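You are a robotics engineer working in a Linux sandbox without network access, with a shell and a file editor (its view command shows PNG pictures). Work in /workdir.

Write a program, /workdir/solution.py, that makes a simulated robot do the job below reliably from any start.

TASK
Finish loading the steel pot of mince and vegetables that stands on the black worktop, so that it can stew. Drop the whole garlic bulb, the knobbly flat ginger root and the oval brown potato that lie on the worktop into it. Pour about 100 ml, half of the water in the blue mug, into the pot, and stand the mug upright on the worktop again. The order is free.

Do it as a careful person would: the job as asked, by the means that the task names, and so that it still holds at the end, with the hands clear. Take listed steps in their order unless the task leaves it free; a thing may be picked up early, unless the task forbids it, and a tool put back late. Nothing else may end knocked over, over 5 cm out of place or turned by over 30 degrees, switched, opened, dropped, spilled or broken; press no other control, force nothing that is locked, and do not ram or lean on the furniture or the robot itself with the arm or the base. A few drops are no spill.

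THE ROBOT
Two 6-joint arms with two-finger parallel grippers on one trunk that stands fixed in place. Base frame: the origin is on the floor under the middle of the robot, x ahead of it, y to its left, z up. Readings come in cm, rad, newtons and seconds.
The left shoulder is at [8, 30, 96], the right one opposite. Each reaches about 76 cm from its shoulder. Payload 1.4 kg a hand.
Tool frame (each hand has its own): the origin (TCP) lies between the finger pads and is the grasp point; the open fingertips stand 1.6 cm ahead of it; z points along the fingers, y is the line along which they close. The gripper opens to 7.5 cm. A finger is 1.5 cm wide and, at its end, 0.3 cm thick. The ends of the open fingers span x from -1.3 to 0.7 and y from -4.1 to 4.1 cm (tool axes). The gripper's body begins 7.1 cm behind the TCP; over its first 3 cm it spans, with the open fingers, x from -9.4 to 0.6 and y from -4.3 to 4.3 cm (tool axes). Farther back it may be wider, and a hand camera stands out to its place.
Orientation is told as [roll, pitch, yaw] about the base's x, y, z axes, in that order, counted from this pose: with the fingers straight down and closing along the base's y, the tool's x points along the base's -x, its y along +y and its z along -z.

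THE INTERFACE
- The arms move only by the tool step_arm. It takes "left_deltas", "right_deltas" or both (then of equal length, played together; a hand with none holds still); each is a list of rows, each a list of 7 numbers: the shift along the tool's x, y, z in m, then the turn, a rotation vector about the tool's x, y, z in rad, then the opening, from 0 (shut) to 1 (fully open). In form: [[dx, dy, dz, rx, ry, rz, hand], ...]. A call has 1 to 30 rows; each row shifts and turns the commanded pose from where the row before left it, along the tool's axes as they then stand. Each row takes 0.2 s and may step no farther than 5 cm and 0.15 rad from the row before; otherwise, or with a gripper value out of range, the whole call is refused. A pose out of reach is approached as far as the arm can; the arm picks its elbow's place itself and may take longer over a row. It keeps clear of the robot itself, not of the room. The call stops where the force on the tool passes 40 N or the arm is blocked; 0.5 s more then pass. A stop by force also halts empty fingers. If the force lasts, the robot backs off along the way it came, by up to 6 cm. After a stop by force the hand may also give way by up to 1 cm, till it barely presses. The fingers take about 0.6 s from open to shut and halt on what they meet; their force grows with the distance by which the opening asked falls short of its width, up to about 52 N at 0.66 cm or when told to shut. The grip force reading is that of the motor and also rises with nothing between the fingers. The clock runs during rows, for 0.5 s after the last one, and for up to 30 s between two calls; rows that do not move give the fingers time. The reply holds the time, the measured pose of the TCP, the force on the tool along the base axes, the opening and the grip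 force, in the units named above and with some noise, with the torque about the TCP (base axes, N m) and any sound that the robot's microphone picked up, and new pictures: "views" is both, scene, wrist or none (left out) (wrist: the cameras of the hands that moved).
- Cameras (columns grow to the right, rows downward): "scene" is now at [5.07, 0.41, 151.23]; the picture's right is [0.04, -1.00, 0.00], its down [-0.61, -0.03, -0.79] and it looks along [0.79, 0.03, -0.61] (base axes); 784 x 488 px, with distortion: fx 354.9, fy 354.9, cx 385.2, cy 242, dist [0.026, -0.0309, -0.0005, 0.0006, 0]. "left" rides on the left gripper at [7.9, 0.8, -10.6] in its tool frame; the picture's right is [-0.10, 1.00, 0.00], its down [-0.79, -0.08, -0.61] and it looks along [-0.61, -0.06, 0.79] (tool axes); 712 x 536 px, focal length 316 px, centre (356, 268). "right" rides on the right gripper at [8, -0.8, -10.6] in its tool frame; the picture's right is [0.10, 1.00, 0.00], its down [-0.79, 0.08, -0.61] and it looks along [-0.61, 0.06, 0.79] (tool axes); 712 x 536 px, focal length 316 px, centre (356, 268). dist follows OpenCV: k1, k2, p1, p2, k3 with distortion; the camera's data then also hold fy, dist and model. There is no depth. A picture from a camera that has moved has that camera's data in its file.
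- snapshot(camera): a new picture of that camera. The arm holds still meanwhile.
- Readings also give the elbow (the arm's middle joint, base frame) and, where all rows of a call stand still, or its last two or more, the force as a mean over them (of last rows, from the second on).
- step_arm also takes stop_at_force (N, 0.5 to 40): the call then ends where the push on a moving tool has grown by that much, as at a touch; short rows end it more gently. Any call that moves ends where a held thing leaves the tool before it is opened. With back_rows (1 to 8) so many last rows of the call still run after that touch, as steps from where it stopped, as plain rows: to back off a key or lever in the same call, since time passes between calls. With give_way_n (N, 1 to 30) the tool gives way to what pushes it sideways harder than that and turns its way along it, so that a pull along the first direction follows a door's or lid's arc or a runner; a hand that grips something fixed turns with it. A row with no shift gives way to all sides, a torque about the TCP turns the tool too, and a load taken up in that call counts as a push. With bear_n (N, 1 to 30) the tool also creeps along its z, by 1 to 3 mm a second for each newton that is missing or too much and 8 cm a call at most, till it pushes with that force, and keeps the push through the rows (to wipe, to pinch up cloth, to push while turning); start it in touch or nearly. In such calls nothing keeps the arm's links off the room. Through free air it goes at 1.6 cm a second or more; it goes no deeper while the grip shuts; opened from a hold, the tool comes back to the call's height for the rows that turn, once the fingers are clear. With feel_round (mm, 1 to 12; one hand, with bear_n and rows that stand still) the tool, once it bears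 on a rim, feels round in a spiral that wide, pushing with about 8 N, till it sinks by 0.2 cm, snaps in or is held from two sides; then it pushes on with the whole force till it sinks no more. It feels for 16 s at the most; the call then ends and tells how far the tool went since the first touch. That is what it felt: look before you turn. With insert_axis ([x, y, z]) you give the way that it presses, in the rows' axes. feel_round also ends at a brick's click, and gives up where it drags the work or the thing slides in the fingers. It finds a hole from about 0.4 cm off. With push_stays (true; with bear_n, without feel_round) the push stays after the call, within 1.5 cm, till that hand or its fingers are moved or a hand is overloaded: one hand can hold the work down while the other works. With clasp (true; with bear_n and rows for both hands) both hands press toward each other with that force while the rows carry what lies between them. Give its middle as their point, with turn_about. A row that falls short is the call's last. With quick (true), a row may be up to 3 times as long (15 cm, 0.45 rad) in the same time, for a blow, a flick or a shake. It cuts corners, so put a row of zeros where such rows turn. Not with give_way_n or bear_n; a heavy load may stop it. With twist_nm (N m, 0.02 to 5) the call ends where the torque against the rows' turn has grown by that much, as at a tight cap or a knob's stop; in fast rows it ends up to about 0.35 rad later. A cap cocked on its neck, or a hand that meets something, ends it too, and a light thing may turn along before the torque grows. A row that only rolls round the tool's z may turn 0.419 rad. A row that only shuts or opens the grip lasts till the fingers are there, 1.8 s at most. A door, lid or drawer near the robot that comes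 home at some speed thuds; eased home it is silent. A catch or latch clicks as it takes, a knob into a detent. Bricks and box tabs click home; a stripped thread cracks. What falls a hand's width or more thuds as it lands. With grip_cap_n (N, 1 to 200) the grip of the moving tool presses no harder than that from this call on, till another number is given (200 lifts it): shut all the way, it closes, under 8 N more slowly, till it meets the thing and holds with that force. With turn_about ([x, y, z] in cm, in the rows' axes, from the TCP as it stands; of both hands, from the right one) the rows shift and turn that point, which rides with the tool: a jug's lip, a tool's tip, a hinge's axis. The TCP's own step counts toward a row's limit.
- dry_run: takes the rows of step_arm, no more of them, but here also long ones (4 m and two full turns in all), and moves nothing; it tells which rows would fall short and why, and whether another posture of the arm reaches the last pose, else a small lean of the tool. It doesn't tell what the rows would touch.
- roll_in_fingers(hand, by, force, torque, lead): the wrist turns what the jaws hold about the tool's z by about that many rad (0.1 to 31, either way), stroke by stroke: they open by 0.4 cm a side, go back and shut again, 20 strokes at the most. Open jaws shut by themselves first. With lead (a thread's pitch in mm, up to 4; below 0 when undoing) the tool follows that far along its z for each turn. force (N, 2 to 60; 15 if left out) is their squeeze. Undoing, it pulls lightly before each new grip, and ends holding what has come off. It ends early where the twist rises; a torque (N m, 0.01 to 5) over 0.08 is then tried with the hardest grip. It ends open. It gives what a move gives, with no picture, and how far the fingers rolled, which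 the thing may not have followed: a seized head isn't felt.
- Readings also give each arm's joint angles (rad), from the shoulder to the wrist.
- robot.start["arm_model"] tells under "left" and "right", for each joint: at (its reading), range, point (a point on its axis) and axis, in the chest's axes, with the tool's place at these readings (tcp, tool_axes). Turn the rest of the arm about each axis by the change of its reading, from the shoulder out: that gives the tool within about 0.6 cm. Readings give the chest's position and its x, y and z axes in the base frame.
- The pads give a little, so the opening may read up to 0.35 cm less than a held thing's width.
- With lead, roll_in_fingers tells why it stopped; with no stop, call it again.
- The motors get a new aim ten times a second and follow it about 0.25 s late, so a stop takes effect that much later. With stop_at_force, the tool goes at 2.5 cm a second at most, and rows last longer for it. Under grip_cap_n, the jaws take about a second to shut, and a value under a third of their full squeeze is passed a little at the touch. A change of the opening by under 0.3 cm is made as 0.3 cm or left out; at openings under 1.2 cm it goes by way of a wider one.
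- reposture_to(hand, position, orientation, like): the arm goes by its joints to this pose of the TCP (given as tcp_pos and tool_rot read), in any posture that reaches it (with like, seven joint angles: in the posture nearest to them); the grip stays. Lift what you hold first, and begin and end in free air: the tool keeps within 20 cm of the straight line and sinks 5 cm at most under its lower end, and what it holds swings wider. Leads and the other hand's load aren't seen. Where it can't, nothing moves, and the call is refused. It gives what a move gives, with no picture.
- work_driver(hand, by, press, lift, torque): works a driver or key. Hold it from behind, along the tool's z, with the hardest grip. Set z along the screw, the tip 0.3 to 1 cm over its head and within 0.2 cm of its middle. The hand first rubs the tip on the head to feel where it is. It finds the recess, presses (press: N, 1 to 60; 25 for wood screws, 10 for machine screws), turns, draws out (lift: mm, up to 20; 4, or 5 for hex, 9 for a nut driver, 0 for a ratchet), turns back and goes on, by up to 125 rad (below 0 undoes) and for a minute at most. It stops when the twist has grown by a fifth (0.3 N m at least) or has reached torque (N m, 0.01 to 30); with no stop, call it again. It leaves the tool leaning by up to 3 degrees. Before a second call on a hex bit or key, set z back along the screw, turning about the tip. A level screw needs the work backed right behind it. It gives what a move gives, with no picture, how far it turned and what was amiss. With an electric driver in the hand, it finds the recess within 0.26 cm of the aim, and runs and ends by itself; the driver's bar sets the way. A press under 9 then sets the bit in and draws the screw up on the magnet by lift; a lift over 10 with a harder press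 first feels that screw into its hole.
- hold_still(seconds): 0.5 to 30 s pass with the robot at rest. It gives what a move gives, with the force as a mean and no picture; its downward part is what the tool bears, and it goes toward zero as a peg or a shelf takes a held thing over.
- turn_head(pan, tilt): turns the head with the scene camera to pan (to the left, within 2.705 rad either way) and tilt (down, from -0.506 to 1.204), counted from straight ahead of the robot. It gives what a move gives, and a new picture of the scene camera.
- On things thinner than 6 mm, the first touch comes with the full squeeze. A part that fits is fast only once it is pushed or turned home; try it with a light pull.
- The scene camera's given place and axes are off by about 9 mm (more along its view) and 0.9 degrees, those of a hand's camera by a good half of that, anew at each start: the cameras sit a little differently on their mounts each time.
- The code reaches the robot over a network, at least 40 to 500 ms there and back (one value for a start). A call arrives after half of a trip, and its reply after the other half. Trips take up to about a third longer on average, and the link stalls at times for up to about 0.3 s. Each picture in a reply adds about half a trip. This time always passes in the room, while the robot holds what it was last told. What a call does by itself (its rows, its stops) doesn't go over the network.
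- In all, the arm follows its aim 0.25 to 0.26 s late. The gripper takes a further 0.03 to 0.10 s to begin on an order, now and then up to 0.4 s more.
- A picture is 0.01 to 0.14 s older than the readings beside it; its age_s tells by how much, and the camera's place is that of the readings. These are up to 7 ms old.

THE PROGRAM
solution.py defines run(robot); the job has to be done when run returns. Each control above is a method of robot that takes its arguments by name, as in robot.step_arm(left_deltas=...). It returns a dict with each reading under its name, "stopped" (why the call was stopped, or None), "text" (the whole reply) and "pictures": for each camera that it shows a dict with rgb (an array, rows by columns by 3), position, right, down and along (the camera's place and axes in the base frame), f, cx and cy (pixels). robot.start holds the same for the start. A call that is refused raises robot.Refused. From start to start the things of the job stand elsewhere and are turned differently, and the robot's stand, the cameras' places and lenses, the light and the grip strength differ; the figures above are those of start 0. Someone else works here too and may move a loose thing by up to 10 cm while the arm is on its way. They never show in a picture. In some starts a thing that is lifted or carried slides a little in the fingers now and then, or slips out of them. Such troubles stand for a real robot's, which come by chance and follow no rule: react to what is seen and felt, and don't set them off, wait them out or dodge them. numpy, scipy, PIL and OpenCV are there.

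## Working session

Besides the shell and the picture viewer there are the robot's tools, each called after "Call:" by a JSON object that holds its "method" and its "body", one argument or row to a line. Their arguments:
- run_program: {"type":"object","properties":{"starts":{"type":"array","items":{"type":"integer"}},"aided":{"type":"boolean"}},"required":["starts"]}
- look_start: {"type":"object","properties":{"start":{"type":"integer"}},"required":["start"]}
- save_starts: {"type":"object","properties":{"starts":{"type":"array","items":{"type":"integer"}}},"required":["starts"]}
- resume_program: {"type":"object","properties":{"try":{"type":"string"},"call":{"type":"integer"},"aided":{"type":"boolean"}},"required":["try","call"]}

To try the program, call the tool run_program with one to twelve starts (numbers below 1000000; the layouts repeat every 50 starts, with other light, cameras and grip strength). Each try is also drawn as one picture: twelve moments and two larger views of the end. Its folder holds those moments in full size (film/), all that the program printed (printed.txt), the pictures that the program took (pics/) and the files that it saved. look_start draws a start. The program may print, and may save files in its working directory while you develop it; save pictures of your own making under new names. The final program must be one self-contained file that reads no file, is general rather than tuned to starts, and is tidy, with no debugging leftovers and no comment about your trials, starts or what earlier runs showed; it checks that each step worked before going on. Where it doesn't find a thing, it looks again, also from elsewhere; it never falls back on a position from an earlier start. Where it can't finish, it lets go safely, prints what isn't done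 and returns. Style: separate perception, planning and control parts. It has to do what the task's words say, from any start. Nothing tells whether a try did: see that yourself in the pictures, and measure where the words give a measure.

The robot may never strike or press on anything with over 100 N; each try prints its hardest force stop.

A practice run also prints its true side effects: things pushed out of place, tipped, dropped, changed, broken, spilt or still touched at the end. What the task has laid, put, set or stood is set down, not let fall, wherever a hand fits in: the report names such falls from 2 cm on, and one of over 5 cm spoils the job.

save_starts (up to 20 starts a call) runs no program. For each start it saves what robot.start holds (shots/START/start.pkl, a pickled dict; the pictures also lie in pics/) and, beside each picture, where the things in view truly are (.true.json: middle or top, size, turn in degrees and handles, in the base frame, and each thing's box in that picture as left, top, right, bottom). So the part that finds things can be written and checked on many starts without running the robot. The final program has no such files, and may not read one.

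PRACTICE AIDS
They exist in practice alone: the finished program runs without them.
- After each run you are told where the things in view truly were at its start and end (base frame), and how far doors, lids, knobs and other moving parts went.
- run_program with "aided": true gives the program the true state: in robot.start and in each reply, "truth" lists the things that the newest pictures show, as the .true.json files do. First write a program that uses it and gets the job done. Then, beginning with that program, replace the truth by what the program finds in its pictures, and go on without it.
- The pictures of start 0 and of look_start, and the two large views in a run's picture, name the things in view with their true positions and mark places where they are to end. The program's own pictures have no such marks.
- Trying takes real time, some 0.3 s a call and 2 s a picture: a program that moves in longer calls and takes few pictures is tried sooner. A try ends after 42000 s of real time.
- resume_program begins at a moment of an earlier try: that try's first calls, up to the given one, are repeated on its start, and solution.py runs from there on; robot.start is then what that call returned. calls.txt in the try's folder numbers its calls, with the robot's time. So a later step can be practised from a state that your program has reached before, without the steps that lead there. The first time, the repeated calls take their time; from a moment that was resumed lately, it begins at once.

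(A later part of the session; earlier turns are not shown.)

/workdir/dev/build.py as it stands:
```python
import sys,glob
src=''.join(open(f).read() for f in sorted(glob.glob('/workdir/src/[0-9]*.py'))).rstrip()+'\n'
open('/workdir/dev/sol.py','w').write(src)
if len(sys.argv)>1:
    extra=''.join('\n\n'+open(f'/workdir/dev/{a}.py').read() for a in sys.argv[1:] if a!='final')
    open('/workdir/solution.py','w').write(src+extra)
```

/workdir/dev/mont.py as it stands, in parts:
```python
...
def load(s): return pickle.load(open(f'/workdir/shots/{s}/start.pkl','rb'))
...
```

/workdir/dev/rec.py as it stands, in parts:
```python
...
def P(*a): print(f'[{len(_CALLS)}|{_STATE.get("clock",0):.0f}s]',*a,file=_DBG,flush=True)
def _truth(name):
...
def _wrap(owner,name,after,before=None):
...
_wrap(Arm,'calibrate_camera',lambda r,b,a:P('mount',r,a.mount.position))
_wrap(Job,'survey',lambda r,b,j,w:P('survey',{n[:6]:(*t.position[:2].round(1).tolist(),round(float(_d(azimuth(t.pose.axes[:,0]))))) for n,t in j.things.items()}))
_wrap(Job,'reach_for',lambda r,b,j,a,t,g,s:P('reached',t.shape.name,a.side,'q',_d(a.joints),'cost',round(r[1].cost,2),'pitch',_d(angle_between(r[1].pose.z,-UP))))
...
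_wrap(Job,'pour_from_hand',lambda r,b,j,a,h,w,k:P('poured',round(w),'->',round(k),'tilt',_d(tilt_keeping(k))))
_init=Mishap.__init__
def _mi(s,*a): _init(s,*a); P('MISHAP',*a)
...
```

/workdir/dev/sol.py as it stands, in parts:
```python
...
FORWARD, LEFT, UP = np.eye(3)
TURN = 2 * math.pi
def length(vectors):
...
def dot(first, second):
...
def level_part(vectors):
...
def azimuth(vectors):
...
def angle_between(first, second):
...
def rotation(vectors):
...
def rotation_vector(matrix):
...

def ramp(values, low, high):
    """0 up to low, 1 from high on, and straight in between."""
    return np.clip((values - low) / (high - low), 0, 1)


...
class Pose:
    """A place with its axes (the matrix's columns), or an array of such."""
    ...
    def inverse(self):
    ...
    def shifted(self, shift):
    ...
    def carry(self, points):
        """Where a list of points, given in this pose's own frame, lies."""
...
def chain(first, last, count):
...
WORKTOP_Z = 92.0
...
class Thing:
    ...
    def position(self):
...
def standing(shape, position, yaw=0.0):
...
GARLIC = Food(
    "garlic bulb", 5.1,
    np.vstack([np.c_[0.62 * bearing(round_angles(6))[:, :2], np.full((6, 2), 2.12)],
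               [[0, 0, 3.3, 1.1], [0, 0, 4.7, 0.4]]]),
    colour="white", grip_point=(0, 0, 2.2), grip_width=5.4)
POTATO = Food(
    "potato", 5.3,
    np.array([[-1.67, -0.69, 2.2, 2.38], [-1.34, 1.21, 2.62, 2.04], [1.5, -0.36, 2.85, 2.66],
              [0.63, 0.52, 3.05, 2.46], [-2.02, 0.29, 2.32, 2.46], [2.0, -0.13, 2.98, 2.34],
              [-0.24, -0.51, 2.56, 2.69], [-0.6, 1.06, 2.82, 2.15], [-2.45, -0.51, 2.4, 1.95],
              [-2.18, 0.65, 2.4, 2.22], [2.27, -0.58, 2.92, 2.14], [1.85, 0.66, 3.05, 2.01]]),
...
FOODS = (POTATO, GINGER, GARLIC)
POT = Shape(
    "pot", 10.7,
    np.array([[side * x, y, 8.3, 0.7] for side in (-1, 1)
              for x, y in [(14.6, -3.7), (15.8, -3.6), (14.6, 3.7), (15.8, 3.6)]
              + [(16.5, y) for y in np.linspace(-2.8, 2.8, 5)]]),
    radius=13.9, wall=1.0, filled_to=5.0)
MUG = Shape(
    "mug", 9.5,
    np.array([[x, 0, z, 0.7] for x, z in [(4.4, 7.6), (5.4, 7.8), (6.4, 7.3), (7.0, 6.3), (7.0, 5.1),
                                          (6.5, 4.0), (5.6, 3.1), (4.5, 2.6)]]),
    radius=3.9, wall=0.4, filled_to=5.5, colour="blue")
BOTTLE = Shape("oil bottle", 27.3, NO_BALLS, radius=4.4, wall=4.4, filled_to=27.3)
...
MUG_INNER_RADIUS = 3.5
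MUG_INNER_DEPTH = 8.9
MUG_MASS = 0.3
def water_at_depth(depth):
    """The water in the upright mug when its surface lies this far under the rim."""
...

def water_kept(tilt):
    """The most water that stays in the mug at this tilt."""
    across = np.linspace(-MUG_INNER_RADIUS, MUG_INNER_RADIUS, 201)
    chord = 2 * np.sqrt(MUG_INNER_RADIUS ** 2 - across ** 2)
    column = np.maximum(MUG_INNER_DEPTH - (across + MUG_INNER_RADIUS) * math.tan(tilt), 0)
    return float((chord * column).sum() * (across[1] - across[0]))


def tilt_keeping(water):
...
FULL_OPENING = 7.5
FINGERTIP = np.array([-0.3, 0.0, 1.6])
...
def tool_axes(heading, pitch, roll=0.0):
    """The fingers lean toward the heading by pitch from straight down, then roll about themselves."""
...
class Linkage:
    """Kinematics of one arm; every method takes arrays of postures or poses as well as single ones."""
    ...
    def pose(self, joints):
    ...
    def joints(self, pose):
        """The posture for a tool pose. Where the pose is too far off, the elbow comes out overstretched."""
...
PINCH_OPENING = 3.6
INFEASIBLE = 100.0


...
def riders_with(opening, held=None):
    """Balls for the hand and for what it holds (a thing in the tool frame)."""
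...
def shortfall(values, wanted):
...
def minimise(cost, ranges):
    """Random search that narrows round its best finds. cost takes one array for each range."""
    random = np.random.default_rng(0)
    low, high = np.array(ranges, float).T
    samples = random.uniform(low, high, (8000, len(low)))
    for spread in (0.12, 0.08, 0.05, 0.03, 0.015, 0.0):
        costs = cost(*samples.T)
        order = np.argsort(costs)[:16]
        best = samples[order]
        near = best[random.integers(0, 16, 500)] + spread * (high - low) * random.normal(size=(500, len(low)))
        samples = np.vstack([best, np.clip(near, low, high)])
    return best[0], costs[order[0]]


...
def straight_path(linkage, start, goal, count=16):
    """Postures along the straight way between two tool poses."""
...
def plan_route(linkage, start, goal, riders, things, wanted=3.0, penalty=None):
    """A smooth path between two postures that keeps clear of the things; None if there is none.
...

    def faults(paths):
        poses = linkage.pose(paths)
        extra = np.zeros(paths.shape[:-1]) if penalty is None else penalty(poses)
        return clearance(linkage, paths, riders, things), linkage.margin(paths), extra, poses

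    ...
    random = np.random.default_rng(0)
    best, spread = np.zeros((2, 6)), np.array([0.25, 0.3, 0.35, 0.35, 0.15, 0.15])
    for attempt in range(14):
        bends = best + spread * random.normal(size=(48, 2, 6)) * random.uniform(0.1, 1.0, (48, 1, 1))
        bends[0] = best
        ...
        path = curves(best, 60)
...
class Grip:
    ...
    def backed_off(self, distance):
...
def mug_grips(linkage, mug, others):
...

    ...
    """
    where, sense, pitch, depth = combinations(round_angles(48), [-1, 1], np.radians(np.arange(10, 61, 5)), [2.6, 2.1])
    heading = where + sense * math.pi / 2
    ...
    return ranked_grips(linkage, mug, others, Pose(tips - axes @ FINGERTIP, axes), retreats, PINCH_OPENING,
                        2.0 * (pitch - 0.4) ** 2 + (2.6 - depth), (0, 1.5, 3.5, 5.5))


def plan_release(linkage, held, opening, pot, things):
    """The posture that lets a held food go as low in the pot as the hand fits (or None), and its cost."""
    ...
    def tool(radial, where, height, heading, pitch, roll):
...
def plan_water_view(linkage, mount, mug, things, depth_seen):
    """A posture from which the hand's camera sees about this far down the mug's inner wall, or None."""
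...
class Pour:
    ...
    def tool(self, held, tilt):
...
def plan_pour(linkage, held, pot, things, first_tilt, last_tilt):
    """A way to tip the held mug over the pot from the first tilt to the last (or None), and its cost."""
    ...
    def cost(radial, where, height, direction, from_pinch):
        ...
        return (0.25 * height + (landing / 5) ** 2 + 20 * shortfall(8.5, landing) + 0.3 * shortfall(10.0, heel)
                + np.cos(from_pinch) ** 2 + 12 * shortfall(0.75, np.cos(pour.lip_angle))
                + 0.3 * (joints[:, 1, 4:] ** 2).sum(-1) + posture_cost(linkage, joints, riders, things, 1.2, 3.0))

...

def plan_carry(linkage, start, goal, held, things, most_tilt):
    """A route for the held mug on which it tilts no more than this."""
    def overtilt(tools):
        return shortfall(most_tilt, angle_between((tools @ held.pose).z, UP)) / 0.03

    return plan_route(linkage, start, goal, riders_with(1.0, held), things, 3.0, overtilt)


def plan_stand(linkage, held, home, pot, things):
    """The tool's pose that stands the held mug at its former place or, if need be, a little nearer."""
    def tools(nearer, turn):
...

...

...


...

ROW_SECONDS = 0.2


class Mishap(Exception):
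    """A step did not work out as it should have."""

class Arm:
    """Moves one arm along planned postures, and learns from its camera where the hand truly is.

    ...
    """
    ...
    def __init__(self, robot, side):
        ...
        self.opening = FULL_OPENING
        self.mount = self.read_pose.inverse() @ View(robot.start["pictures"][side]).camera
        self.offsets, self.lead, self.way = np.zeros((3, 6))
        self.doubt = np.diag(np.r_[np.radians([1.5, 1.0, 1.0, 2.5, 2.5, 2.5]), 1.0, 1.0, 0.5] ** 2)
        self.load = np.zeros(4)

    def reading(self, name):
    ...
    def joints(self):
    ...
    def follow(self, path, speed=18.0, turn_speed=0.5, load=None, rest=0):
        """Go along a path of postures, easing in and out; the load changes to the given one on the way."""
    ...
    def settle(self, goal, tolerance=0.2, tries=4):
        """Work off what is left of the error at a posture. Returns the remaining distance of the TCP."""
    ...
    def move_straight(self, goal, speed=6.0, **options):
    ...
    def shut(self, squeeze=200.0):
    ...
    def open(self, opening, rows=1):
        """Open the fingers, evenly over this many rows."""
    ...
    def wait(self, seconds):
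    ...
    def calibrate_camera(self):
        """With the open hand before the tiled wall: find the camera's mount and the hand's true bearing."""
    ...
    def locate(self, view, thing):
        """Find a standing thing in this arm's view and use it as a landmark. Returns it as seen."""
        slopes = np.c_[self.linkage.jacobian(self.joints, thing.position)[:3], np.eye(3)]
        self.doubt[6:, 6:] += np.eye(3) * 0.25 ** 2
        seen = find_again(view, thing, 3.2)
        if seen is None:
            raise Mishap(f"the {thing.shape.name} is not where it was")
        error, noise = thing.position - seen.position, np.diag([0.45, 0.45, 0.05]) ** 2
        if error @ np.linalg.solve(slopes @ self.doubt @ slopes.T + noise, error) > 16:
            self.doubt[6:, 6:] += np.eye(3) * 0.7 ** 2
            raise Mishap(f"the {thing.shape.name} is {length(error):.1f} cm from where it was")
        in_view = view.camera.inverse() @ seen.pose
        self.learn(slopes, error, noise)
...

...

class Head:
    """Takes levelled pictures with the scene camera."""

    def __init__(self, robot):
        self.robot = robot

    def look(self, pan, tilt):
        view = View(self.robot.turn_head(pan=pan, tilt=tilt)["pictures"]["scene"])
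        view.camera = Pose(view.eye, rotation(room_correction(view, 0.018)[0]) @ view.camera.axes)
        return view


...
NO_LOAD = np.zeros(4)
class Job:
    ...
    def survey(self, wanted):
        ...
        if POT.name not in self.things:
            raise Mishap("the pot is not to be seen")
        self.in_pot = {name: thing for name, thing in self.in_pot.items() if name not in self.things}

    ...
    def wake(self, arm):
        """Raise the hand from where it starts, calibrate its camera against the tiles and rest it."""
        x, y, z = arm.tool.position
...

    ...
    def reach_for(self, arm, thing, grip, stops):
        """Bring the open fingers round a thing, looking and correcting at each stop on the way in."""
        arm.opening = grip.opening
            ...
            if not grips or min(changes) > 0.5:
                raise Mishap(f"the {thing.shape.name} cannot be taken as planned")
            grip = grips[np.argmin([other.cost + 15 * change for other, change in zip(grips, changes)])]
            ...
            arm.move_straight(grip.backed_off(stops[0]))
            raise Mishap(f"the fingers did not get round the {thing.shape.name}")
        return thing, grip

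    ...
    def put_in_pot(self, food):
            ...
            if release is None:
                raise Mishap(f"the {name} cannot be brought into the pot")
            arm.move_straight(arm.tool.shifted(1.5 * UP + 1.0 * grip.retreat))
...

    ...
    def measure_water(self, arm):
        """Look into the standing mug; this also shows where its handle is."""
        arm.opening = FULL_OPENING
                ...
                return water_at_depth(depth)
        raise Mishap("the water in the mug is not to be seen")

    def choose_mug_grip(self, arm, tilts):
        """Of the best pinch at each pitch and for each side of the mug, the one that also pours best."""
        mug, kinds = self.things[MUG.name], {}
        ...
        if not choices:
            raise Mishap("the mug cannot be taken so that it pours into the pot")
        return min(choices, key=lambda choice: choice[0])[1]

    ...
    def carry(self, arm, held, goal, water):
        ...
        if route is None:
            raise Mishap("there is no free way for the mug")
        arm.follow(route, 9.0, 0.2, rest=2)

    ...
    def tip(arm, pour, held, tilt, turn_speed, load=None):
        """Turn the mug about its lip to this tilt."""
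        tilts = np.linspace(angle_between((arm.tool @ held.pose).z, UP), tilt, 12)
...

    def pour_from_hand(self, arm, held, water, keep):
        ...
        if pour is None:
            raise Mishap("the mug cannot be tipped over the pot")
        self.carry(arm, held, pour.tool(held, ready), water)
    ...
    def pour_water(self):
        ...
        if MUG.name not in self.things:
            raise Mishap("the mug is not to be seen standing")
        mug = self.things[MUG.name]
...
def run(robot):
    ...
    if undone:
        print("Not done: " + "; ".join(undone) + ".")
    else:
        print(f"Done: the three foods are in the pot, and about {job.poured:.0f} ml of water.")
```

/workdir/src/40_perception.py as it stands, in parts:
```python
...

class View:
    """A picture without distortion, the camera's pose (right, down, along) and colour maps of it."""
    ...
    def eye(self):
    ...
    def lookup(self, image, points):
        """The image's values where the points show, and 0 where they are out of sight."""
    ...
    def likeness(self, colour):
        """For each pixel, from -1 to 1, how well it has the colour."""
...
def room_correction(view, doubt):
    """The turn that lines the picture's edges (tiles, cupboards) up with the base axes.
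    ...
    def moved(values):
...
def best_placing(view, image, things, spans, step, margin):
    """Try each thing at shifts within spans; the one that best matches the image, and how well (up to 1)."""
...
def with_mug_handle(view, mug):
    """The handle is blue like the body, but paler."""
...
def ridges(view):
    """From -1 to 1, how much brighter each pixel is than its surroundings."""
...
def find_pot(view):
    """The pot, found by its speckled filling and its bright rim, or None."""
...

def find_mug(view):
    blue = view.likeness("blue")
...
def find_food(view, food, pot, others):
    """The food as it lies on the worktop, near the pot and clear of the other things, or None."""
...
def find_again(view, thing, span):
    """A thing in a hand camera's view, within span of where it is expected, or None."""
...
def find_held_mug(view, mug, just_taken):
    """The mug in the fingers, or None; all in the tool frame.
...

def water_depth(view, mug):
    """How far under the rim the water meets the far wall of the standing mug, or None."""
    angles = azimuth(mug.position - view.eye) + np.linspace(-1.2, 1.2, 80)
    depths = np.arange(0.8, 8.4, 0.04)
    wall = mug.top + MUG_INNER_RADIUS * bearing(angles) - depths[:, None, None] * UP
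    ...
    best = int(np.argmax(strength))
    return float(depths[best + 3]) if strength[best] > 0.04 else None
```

View /workdir/view/s.png

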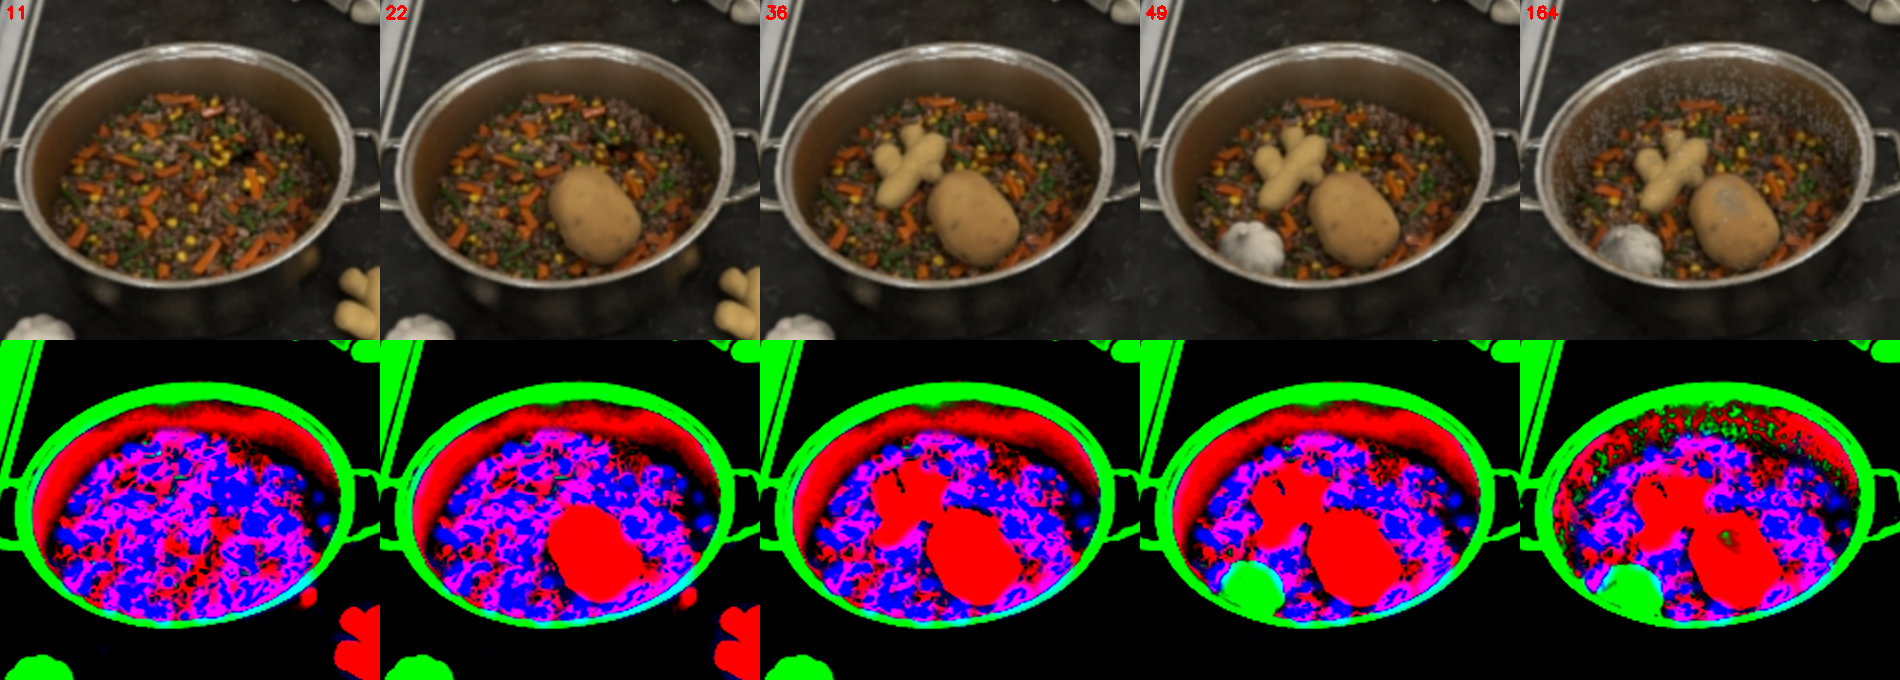

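```bash
cd /workdir; cp -r src src_v1; python3 - <<'E'
def sub(p,pairs):
    s=open(p).read()
    for a,b in pairs:
        assert s.count(a)==1,(p,a,s.count(a)); s=s.replace(a,b)
    open(p,'w').write(s)
sub('src/20_things.py',[("radius=13.9, wall=1.0, filled_to=5.0","radius=13.9, wall=1.0, filled_to=3.5"),
('''def water_kept(tilt):''','''def depth_of_water(water):
    return MUG_INNER_DEPTH - water / (math.pi * MUG_INNER_RADIUS ** 2)


def water_kept(tilt):''')])
sub('src/40_perception.py',[
('''def find_mug(view):''','''def pot_has_moved(view, pot):
    """Whether the pot's rim, which an arm may partly hide, shows somewhere else than it did."""
    found, score = best_placing(view, ridges(view), [pot], (11, 11, 0), 0.35, 0.4)
    return score > 0.2 and length(found.position - pot.position) > 1.5


def patches_in_pot(view, pot, colour):
    """A map, in steps of MAP_STEP round the pot's middle, of smooth light patches on its filling."""
    steps = np.arange(-POT.radius, POT.radius, MAP_STEP)
    offsets = np.stack(np.meshgrid(steps, steps, [POT.filled_to + 2.0], indexing="ij"), -1)[:, :, 0]
    places = pot.position + offsets
    at_rim = places + (view.eye - places) * (pot.top - places)[..., 2:] / (view.eye - places)[..., 2:]
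    inside = (length(offsets[..., :2]) < POT.radius - 1.5) & (length(at_rim - pot.top) < POT.radius - 1.3)
    light = view.lookup(view.brightness, places)
    smooth = view.lookup(np.minimum(view.likeness(colour), -view.likeness("speckled")), places) > 0
    return inside & smooth & (light > np.percentile(light[inside], 40) + 0.2)


def find_new_in_pot(before, after, food, pot):
    """The food, if a patch of its colour has appeared in the pot from one map to the other, or None."""
    new = ndimage.binary_opening(after & ~ndimage.binary_dilation(before), np.ones((4, 4)))
    if new.sum() * MAP_STEP ** 2 < 3.0:
        return None
    x, y = np.median(np.argwhere(new), 0) * MAP_STEP - POT.radius
    return standing(food, pot.position + [x, y, POT.filled_to - 1.0])


def find_mug(view):'''),
('''class View:''','''MAP_STEP = 0.25


class View:'''),
('''def water_depth(view, mug):
    """How far under the rim the water meets the far wall of the standing mug, or None."""''','''def find_water(view, mug, least, most):
    """The water in the standing mug, from where its surface meets the far wall, or None."""'''),
("depths = np.arange(0.8, 8.4, 0.04)","depths = np.arange(depth_of_water(most), depth_of_water(least), 0.04)"),
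("return float(depths[best + 3]) if","return water_at_depth(depths[best + 3]) if"),
])
sub('src/50_planning.py',[
("INFEASIBLE = 100.0","INFEASIBLE = 100.0\nRANDOM = np.random.default_rng(0)"),
('''    random = np.random.default_rng(0)
    low, high''','''    low, high'''),
("samples = random.uniform","samples = RANDOM.uniform"),
("near = best[random.integers(0, 16, 500)] + spread * (high - low) * random.normal","near = best[RANDOM.integers(0, 16, 500)] + spread * (high - low) * RANDOM.normal"),
('''    random = np.random.default_rng(0)
    best, spread''','''    best, spread'''),
("spread * random.normal(size=(48, 2, 6)) * random.uniform","spread * RANDOM.normal(size=(48, 2, 6)) * RANDOM.uniform"),
("[2.6, 2.1])","[3.0, 2.4])"),("(2.6 - depth), (0, 1.5, 3.5, 5.5))","(3.0 - depth), (0, 1.5, 3.7, 6.0))"),
("12 * shortfall(0.75, np.cos(pour.lip_angle))","3 * shortfall(0.2, np.cos(pour.lip_angle))"),
('''def plan_carry(linkage, start, goal, held, things, most_tilt):
    """A route for the held mug on which it tilts no more than this."""
    def overtilt(tools):
        return shortfall(most_tilt, angle_between((tools @ held.pose).z, UP)) / 0.03

    return plan_route(linkage, start, goal, riders_with(1.0, held), things, 3.0, overtilt)
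''','''def plan_carry(linkage, start, goal, held, pot, things, most_tilt):
    """A route for the held mug on which it tilts no more than this, and less till it is over the pot."""
    def overtilt(tools):
        mugs = tools @ held.pose
        tilts = angle_between(mugs.z, UP)
        outside = ramp(length(level_part(mugs.position + MUG.height * mugs.z - pot.position)), 7.0, 12.0)
        return shortfall(most_tilt, tilts) / 0.03 + 0.3 * outside * ramp(tilts, most_tilt - 0.35, most_tilt)

    return plan_route(linkage, start, goal, riders_with(1.0, held), things, 3.0, overtilt)
'''),
("stands the held mug at its former place","stands a held thing at its former place"),
])
sub('src/60_control.py',[
("np.radians([1.5, 1.0, 1.0, 2.5, 2.5, 2.5])","np.radians([1.5, 1.0, 1.0, 3.0, 3.0, 3.5])"),
("        self.load = np.zeros(4)\n","        self.load = NO_LOAD\n        self.tolerance = LANDMARK_TOLERANCE\n"),
("ROW_SECONDS = 0.2\n","ROW_SECONDS = 0.2\nLANDMARK_TOLERANCE = 1.7\nNO_LOAD = np.zeros(4)\n"),
('''        """Find a standing thing in this arm's view and use it as a landmark. Returns it as seen."""''','''        """Find a standing thing in this arm's view and use it as a landmark. Returns it as seen.

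        A thing that is well off its place may have been moved. Only if it is still off after the head
        has looked again is the error taken to be the arm's.
        """'''),
('''        if error @ np.linalg.solve(slopes @ self.doubt @ slopes.T + noise, error) > 16:
            self.doubt[6:, 6:] += np.eye(3) * 0.7 ** 2
            raise Mishap(f"the {thing.shape.name} is {length(error):.1f} cm from where it was")
''','''        if length(error) > self.tolerance:
            self.tolerance += LANDMARK_TOLERANCE
            self.doubt[6:, 6:] += np.eye(3) * 0.7 ** 2
            raise Mishap(f"the {thing.shape.name} is {length(error):.1f} cm from where it was")
        self.tolerance = LANDMARK_TOLERANCE
'''),
('''class Head:
    """Takes levelled pictures with the scene camera."""

    def __init__(self, robot):
        self.robot = robot

    def look(self, pan, tilt):
        view = View(self.robot.turn_head(pan=pan, tilt=tilt)["pictures"]["scene"])
        view.camera = Pose(view.eye, rotation(room_correction(view, 0.018)[0]) @ view.camera.axes)
        return view
''','''def head_view(robot, pan, tilt):
    """A levelled picture of the scene camera."""
    view = View(robot.turn_head(pan=pan, tilt=tilt)["pictures"]["scene"])
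    view.camera = Pose(view.eye, rotation(room_correction(view, 0.018)[0]) @ view.camera.axes)
    return view
'''),
])
E
cat > src/70_job.py <<'E'
# ======================================================================================
# Skills: keeping track of the scene, and handling things in it
# ======================================================================================

HEAD_VIEWS = [(-0.05, 0.85), (-0.45, 0.8), (0.35, 0.8), (-0.1, 0.65), (-0.1, 1.05)]
FOOD_SQUEEZE = 30.0
MUG_SQUEEZE = 200.0
LEAST_PINCH_DEPTH = 1.3
TILT_RESERVE = math.radians(7)


class Scene:
    """The things on the worktop and the foods in the pot, as last seen."""

    def __init__(self, robot):
        self.robot = robot
        self.things, self.in_pot = {}, {}
        self.pot_view = self.pot_aim = None

    @property
    def pot(self):
        return self.things[POT.name]

    def obstacles(self, without=None):
        return [thing for name, thing in {**self.things, **self.in_pot}.items() if name != without]

    def note(self, thing):
        if thing is not None:
            self.things[thing.shape.name] = thing

    def survey(self, enough):
        """Find everything anew with the head, from further angles till the pot is found and enough() holds."""
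        self.things = {}
        for aim in HEAD_VIEWS:
            view = head_view(self.robot, *aim)
            if POT.name not in self.things:
                self.note(find_pot(view))
                self.pot_view, self.pot_aim = view, aim
            for shape, find in ((MUG, find_mug), (BOTTLE, find_bottle)):
                self.note(self.things.get(shape.name) or find(view))
            if POT.name in self.things:
                for food in FOODS:
                    if food.name not in {**self.things, **self.in_pot}:
                        self.note(find_food(view, food, self.pot, list(self.things.values())))
                if enough():
                    return
        if POT.name not in self.things:
            raise Mishap("the pot is not to be seen")

    def patches(self, food):
        return patches_in_pot(self.pot_view, self.pot, food.colour)

    def check_pot(self):
        if pot_has_moved(head_view(self.robot, *self.pot_aim), self.pot):
            raise Mishap("the pot has been moved")


class Hand:
    """What one arm can do among the things of the scene."""

    def __init__(self, arm, scene):
        self.arm, self.linkage, self.scene = arm, arm.linkage, scene
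        self.held = None        # the thing in the fingers, in the tool frame
        self.home = None        # that thing as it stood
        self.grip = None
        self.way_out = None     # the postures through which it has been lifted and carried
        self.water = 0.0
        sign = self.linkage.sign
        self.rest = self.linkage.joints(Pose(np.array([27.0, 42.0 * sign, 111.0]), tool_axes(0.5 * sign, 0.6)))

    # ---- the empty hand ----

    def wake(self):
        """Raise the hand from where it starts, calibrate its camera against the tiles and rest it."""
        arm = self.arm
        x, y, z = arm.tool.position
        arm.follow(straight_path(self.linkage, arm.tool, Pose(np.array([x - 3.0, y, max(z, 101.0)]), tool_axes(0.0, 0.2))))
        arm.follow(chain(arm.joints, self.rest, 12))
        for heading, pitch in ((0.0, 1.3), (0.25, 1.15), (-0.25, 1.15)):
            facing_wall = Pose(np.array([36.0, 33.0 * self.linkage.sign, 119.0]), tool_axes(heading, pitch))
            arm.follow(chain(arm.joints, self.linkage.joints(facing_wall), 12), rest=1)
            if arm.calibrate_camera():
                break
        arm.follow(chain(arm.joints, self.rest, 12))

    def route(self, goal):
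        riders = riders_with(max(self.arm.opening, self.arm.width), self.held)
        return plan_route(self.linkage, self.arm.joints, goal, riders, self.scene.obstacles())

    def travel(self, goal):
        self.arm.follow(required(self.route(goal), f"there is no free way for the {self.arm.side} arm"), rest=1)

    def withdraw(self):
        """Bring the hand to its rest; where it is hemmed in, first back along its fingers and up."""
        arm = self.arm
        for _ in range(5):
            if np.abs(arm.joints - self.rest).max() < 0.2:
                return
            route = self.route(self.rest)
            if route is None:
                back = self.linkage.joints(arm.tool.shifted(2.0 * UP - 3.0 * arm.tool.z))
                route = chain(arm.joints, np.clip(back, Linkage.LOWEST, Linkage.HIGHEST), 6)
            arm.follow(route, rest=1)
        raise Mishap(f"the {arm.side} arm cannot get back to its rest")

    def grips(self, thing):
        plan = mug_grips if thing.shape is MUG else food_grips
        return plan(self.linkage, thing, self.scene.obstacles(thing.shape.name))

    def reach_for(self, thing, grip, stops):
        """Bring the open fingers round a thing, looking and correcting at each stop on the way in."""
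        arm = self.arm
        arm.opening = grip.opening
        self.travel(self.linkage.joints(grip.backed_off(stops[0])))
        for back in (*stops[1:], 0.0):
            thing = arm.locate(arm.look(), thing)
            self.scene.note(thing)
            grips = self.grips(thing)
            changes = [length(rotation_vector(other.pose.axes @ grip.pose.axes.T)) for other in grips]
            if not grips or min(changes) > 0.5:
                raise Mishap(f"the {thing.shape.name} cannot be taken as planned")
            grip = grips[np.argmin([other.cost + 15 * change for other, change in zip(grips, changes)])]
            miss = arm.settle(arm.move_straight(grip.backed_off(back)), 0.2 if back == 0 else 0.3)
        if miss > 0.8:
            arm.move_straight(grip.backed_off(stops[0]))
            raise Mishap(f"the fingers did not get round the {thing.shape.name}")
        return thing, grip

    # ---- holding things ----

    def take(self, thing, grip, stops, squeeze):
        self.home, self.grip = self.reach_for(thing, grip, stops)
        self.held, self.way_out = Thing(thing.shape, self.arm.tool.inverse() @ self.home.pose), None
        del self.scene.things[thing.shape.name]
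        self.arm.shut(squeeze)
        self.check_hold()

    def is_holding(self):
        shape = self.held.shape
        return 0.15 < self.arm.width < 2.0 if shape is MUG else self.arm.width > 0.55 * shape.grip_width

    def check_hold(self):
        if not self.is_holding():
            raise Mishap(f"the {self.held.shape.name} is not in the fingers")

    def lift(self, speed, load=None):
        self.way_out = self.arm.joints[None]
        lifted = (self.home.pose @ self.held.pose.inverse()).shifted(1.4 * UP + 0.9 * self.grip.retreat)
        posture = self.arm.move_straight(lifted, speed, load=load, rest=2)
        self.way_out = posture[None]
        self.check_hold()
        return posture

    def set_down(self):
        """Stand what is held at its former place, and hand its weight over to the worktop."""
        arm, is_mug = self.arm, self.held.shape is MUG

        def place():
            return plan_stand(self.linkage, self.held, self.home, self.scene.pot, self.scene.obstacles())

        above = self.linkage.joints(place().shifted(2.3 * UP))
        route = self.mug_route(above) if is_mug else self.route(above)
        if route is None:
            reached = np.argmin(length(self.way_out - arm.joints))
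            route = np.vstack([arm.joints, self.way_out[reached::-1]])
        arm.follow(route, 9.0, 0.25, rest=2)
        if is_mug:
            self.held = self.see_mug() or self.held
        goal = place()
        arm.settle(arm.move_straight(goal.shifted(1.0 * UP), 3.0), 0.3, 3)
        down = arm.move_straight(goal, 1.5)
        arm.follow(chain(down, down, 2), load=NO_LOAD, rest=2)
        stood = arm.tool @ self.held.pose
        self.home = standing(self.held.shape, level_part(stood.position) + WORKTOP_Z * UP, azimuth(stood.axes[:, 0]))

    def clear(self):
        """Set down whatever is still held, draw the fingers off it, and bring the hand to its rest."""
        arm = self.arm
        if self.held is not None:
            if self.way_out is not None and self.is_holding():
                self.set_down()
            self.scene.note(self.home)
            self.held = None
            arm.open(self.grip.opening, 4)
            arm.move_straight(arm.tool.shifted(5.0 * self.grip.retreat), 4.0, load=NO_LOAD)
        self.withdraw()

    # ---- the foods ----

    def rate_food_grip(self, food):
        """The best grip on a food, and its cost together with that of the way into the pot."""
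        for grip in self.grips(food):
            held = Thing(food.shape, grip.pose.inverse() @ food.pose)
            others = self.scene.obstacles(food.shape.name)
            return grip, grip.cost + 0.3 * plan_release(self.linkage, held, grip.opening, self.scene.pot, others)[1]
        return None, math.inf

    def put_in_pot(self, food, grip):
        arm, scene, name = self.arm, self.scene, food.shape.name
        self.take(food, grip, (7.0, 3.5), FOOD_SQUEEZE)
        release, _ = plan_release(self.linkage, self.held, self.grip.opening, scene.pot, scene.obstacles())
        required(release, f"the {name} cannot be brought into the pot")
        self.lift(6.0)
        self.way_out = route = required(self.route(release), f"there is no free way for the {name}")
        highest = np.clip(np.argmax(self.linkage.pose(route).position[:, 2]), 1, len(route) - 2)
        arm.follow(route[:highest + 1])
        self.check_hold()
        scene.check_pot()
        arm.follow(route[highest:], 12.0, rest=1)
        arm.settle(release, 0.5, 2)
        self.check_hold()
        self.held = None
        arm.open(self.grip.opening)

    # ---- the mug ----

    def measure_water(self, least, most):
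        """Look into the standing mug; this also shows where its handle is."""
        arm, scene = self.arm, self.scene
        arm.opening = FULL_OPENING
        for depth_seen in (9.5, 12.0, 8.0):
            mug = scene.things[MUG.name]
            posture = plan_water_view(self.linkage, arm.mount, mug, scene.obstacles(), depth_seen)
            if posture is not None:
                self.travel(posture)
                arm.settle(posture, 0.6, 1)
                view = arm.look()
                mug = with_mug_handle(view, arm.locate(view, mug))
                scene.note(mug)
                water = find_water(view, mug, least, most)
                if water is not None:
                    return water
        raise Mishap("the water in the mug is not to be seen")

    def choose_mug_grip(self, mug, tilts):
        """Of the best pinch at each pitch and for each side of the mug, the one that also pours best."""
        kinds = {}
        for grip in self.grips(mug):
            side = dot(grip.pose.position - mug.position, grip.pose.axes[:, 1]) > 0
            kinds.setdefault((side, round(float(angle_between(grip.pose.z, -UP)) / 0.1)), grip)
        choices = []
        for grip in list(kinds.values())[:12]:
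            held = Thing(MUG, grip.pose.inverse() @ mug.pose)
            pour, cost = plan_pour(self.linkage, held, self.scene.pot, self.scene.obstacles(MUG.name), *tilts)
            if pour is not None:
                choices.append((grip.cost + 0.6 * cost, grip))
        if not choices:
            raise Mishap("the mug cannot be taken so that it pours into the pot")
        return min(choices, key=lambda choice: choice[0])[1]

    def see_mug(self, just_taken=False):
        """The mug's pose in the hand as the hand's camera shows it now, or None."""
        view = self.arm.look()
        view.camera = self.arm.mount
        return find_held_mug(view, self.held, just_taken)

    def check_mug(self, just_taken=False):
        self.check_hold()
        self.held = required(self.see_mug(just_taken), "the mug does not show in the fingers as it should")
        if dot(self.held.top - FINGERTIP, self.held.pose.z) < LEAST_PINCH_DEPTH:
            raise Mishap("the mug has slid too far down the fingers")

    @property
    def mug_tilt(self):
        return angle_between((self.arm.tool @ self.held.pose).z, UP)

    def mug_load(self):
        return np.r_[self.held.pose.carry(3.8 * UP[None])[0], MUG_MASS + self.water / 1000]

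    def mug_route(self, goal):
        most_tilt = max(tilt_keeping(self.water) - TILT_RESERVE, self.mug_tilt) + 0.01
        return plan_carry(self.linkage, self.arm.joints, goal, self.held, self.scene.pot, self.scene.obstacles(), most_tilt)

    def tip(self, pour, tilt, turn_speed):
        """Turn the mug about its lip to this tilt."""
        path = self.linkage.joints(pour.tool(self.held, np.linspace(self.mug_tilt, tilt, 12)))
        path += np.linspace(1, 0, 12)[:, None] * (self.arm.joints - path[0])
        self.water = min(self.water, water_kept(tilt))
        self.arm.follow(path, 4.0, turn_speed, self.mug_load(), rest=2)
        return path[-1]

    def pour(self, water, keep):
        """Take the mug, which holds this much water, and tip it over the pot till it keeps only so much."""
        arm, scene, mug = self.arm, self.scene, self.scene.things[MUG.name]
        ready, last = tilt_keeping(water) - TILT_RESERVE, tilt_keeping(keep)
        self.water = water
        self.take(mug, self.choose_mug_grip(mug, (ready, last + 0.03)), (6.0, 3.7), MUG_SQUEEZE)
        self.check_mug(just_taken=True)
        pour, _ = plan_pour(self.linkage, self.held, scene.pot, scene.obstacles(), ready, last + 0.03)
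        required(pour, "the mug cannot be tipped over the pot")
        scene.check_pot()
        arm.settle(self.lift(2.0, self.mug_load()), 0.4, 3)
        self.check_mug()
        route = self.mug_route(self.linkage.joints(pour.tool(self.held, ready)))
        self.way_out = required(route, "there is no free way for the mug")
        arm.follow(route, 9.0, 0.2, rest=2)
        scene.check_pot()
        self.check_mug()
        arm.settle(self.tip(pour, ready, 0.1), 0.5, 2)
        try:
            self.tip(pour, last - 0.07, 0.09)
            self.check_mug()
            arm.settle(self.tip(pour, last, 0.05), 0.25, 2)
            arm.wait(3.0)
        finally:
            self.tip(pour, ready, 0.2)
            arm.wait(1.0)


# ======================================================================================
# The job
# ======================================================================================

PORTION = 100.0
PORTION_TOLERANCE = 14.0
LIKELY_FILL = (140.0, 280.0)
ROUNDS = 8


class Job:
    """Each step works in rounds: it looks, returns True if its part is done, and else acts."""

    def __init__(self, robot):
        self.scene = Scene(robot)
        self.hands = [Hand(Arm(robot, side), self.scene) for side in ("right", "left")]
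        self.patches_before = {}
        self.first_water = None
        self.poured = 0.0
        self.extra = 0.0
        self.has_tipped = False

    def persist(self, step, *arguments):
        """Run a step, with the hands cleared before each round, till it is done. Returns whether it is."""
        for _ in range(ROUNDS):
            try:
                for hand in self.hands:
                    hand.clear()
                if step(*arguments):
                    return True
            except Mishap as mishap:
                print(f"Looking again: {mishap}.")
        return False

    def load_food(self, food):
        scene = self.scene

        def is_placed():
            if food.name in self.patches_before and food.name not in scene.things:
                seen = find_new_in_pot(self.patches_before[food.name], scene.patches(food), food, scene.pot)
                if seen is not None:
                    scene.in_pot[food.name] = seen
            return food.name in {**scene.things, **scene.in_pot}

        scene.survey(is_placed)
        if food.name in scene.in_pot:
            return True
        thing = required(scene.things.get(food.name), f"the {food.name} is not to be seen")
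        self.patches_before[food.name] = scene.patches(food)
        hand, grip, _ = min(((hand, *hand.rate_food_grip(thing)) for hand in self.hands), key=lambda choice: choice[2])
        hand.put_in_pot(thing, required(grip, f"neither hand can take the {food.name}"))
        return False

    def pour_water(self):
        scene = self.scene
        scene.survey(lambda: MUG.name in scene.things)
        mug = required(scene.things.get(MUG.name), "the mug is not to be seen standing")
        hand = min(self.hands, key=lambda hand: length(mug.position - hand.linkage.base))
        water = hand.measure_water(*(LIKELY_FILL if self.first_water is None else (20.0, self.first_water + 20.0)))
        self.first_water = self.first_water or water
        self.poured = self.first_water - water
        if self.poured > PORTION - PORTION_TOLERANCE:
            return True
        if self.has_tipped:
            self.extra += 0.5 * min(PORTION - self.poured, 40.0)
        self.has_tipped = False
        hand.pour(water, self.first_water - PORTION - self.extra)
        self.has_tipped = True
        return False

    def do(self):
        """Returns what is not done."""
        for hand in self.hands:
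            hand.wake()
        undone = [f"the {food.name} is not seen in the pot" for food in FOODS if not self.persist(self.load_food, food)]
        if not self.persist(self.pour_water):
            undone.append(f"the pouring is not finished (about {self.poured:.0f} ml are measured)")
        elif self.poured > PORTION + 2 * PORTION_TOLERANCE:
            undone.append(f"too much water has left the mug (about {self.poured:.0f} ml)")
        if not self.persist(lambda: True):
            undone.append("the hands are not clear")
        return undone


def run(robot):
    job = Job(robot)
    try:
        undone = job.do()
    except Mishap as mishap:
        undone = [f"nothing is loaded, as {mishap}"]
    if undone:
        print("Not done: " + "; ".join(undone) + ".")
    else:
        print(f"Done: the three foods are in the pot, and about {job.poured:.0f} ml of water.")
E
python3 - <<'E'
p='/workdir/src/60_control.py'; s=open(p).read()
s=s.replace('''class Arm:''','''def required(value, problem):
    if value is None:
        raise Mishap(problem)
    return value


class Arm:''')
s=s.replace('''        seen = find_again(view, thing, 3.2)
        if seen is None:
            raise Mishap(f"the {thing.shape.name} is not where it was")
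''','''        seen = required(find_again(view, thing, 3.2), f"the {thing.shape.name} is not where it was")
''')
open(p,'w').write(s)
p='/workdir/dev/rec.py'; s=open(p).read()
a=s.index("_wrap(Job,'survey'"); b=s.index("_init=Mishap")
s=s[:a]+'''_f=lambda t:(*t.position[:2].round(1).tolist(),round(float(_d(azimuth(t.pose.axes[:,0])))))
_wrap(Scene,'survey',lambda r,b,j,w:P('survey',{n[:6]:_f(t) for n,t in j.things.items()},'in pot',{n[:6]:_f(t)[:2] for n,t in j.in_pot.items()}))
_wrap(Hand,'reach_for',lambda r,b,h,t,g,s:P('reached',t.shape.name,h.arm.side,'q',_d(h.arm.joints),'cost',round(r[1].cost,2),'pitch',_d(angle_between(r[1].pose.z,-UP))))
def _seen(r,b,h,*a,**k):
    if r is None: P('held: NOT SEEN'); return
    P('held: moved',(h.held.pose.inverse()@r.pose).carry(np.array([9.5*UP]))[0]-9.5*UP,_d(rotation_vector(r.pose.axes@h.held.pose.axes.T)),'depth %.2f w %.2f'%(dot(r.top-FINGERTIP,r.pose.z),h.arm.width),'tilt',_d(angle_between((h.arm.tool@r.pose).z,UP)),'centre',(h.arm.tool@r.pose).carry(np.array([[1.9,0,4.75]]))[0],*(['truth',{k:v for k,v in (_truth('mug') or {}).items() if k in('centre','tilt')}] if _STATE.get('truth') else []))
_wrap(Hand,'see_mug',_seen)
_wrap(_G,'find_water',lambda r,b,v,m,*a:P('water',r and round(r),'depth',r and round(depth_of_water(r),2)))
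_wrap(Hand,'tip',lambda r,b,h,p,t,s:P('tipped to',_d(t),'is',_d(h.mug_tilt),'lip',p.lip-h.scene.pot.position,'dir',_d(p.direction),'lip angle',_d((p.lip_angle+np.pi)%TURN-np.pi),'q',_d(h.arm.joints)))
_wrap(Arm,'wait',lambda r,b,a,s:P('waited',s,'tilt',[_d(h.mug_tilt) for h in _STATE['job'].hands if h.held is not None],(_truth('mug') or {}).get('tilt')))
_wrap(Job,'__init__',lambda r,b,j,rb:_STATE.update(job=j))
def _rel(r,b,a,*x):
    j=_STATE['job']
    if POT.name in j.scene.things: P('opened at',a.tool.position-j.scene.pot.position,'w',a.width)
_wrap(Arm,'open',_rel)
_wrap(_G,'find_new_in_pot',lambda r,b,x,y,f,p:P('patch',f.name,ndimage.binary_opening(y&~ndimage.binary_dilation(x),np.ones((4,4))).sum()/16))
_wrap(_G,'pot_has_moved',lambda r,b,v,p:P('  pot moved?',r,*(lambda f,s:((f.position-p.position)[:2],round(s,2)))(*best_placing(v,ridges(v),[p],(11,11,0),.35,.4))))
'''+s[b:]
open(p,'w').write(s)
E
python3 dev/build.py rec; python3 -m pyflakes dev/sol.py 2>&1 | head; cat > /tmp/t.py <<'E'
import sys,pickle; sys.path.insert(0,'/workdir/dev')
from sol import *; from draw import *
start,calls=pickle.load(open('/workdir/runs/007_start13/calls.pkl','rb'))
V=[]
for i in (11,22,23,36,37,49,50):
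    v=View(calls[i-1][2]['pictures']['scene']); v.camera=Pose(v.eye,rotation(room_correction(v,.018)[0])@v.camera.axes); V.append((i,v,find_pot(v)))
for (i,v,p),(j,w,q) in zip(V,V[1:]):
    for f in (POTATO,GARLIC):
        x,y=patches_in_pot(v,p,f.colour),patches_in_pot(w,q,f.colour); t=find_new_in_pot(x,y,f,q)
        print(i,j,f.colour,x.sum()/16,y.sum()/16,ndimage.binary_opening(y&~ndimage.binary_dilation(x),np.ones((4,4))).sum()/16,t and t.position.round(1),pot_has_moved(w,p))
E
python3 /tmp/t.py
```

```text
python3.13: No module named pyflakes
11 22 tan 19.75 67.4375 32.125 [47.4  2.7 94.5] False
11 22 white 0.25 0.25 0.0 None False
22 23 tan 67.4375 67.25 0.0 None False
22 23 white 0.25 0.1875 0.0 None False
23 36 tan 67.25 106.125 31.6875 [52.8  9.2 94.5] False
23 36 white 0.1875 0.0625 0.0 None False
36 37 tan 106.125 105.5 0.0 None False
36 37 white 0.0625 0.1875 0.0 None False
37 49 tan 105.5 101.8125 0.0 None False
37 49 white 0.1875 14.4375 14.1875 [43.8 11.5 94.5] False
49 50 tan 101.8125 102.3125 0.0 None False
49 50 white 14.4375 14.75 0.0 None False
```

```bash
cd /workdir; python3 - <<'E'
p='src/70_job.py'; s=open(p).read()
s=s.replace('''            if food.name in self.patches_before and food.name not in scene.things:
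''','''            if food.name in self.patches_before:
''').replace('''                    scene.in_pot[food.name] = seen
''','''                    scene.in_pot[food.name] = seen
                    scene.things.pop(food.name, None)
''')
open(p,'w').write(s)
E
python3 dev/build.py rec; python3 -c "import ast;ast.parse(open('solution.py').read())"
```

```text
(no output)
```

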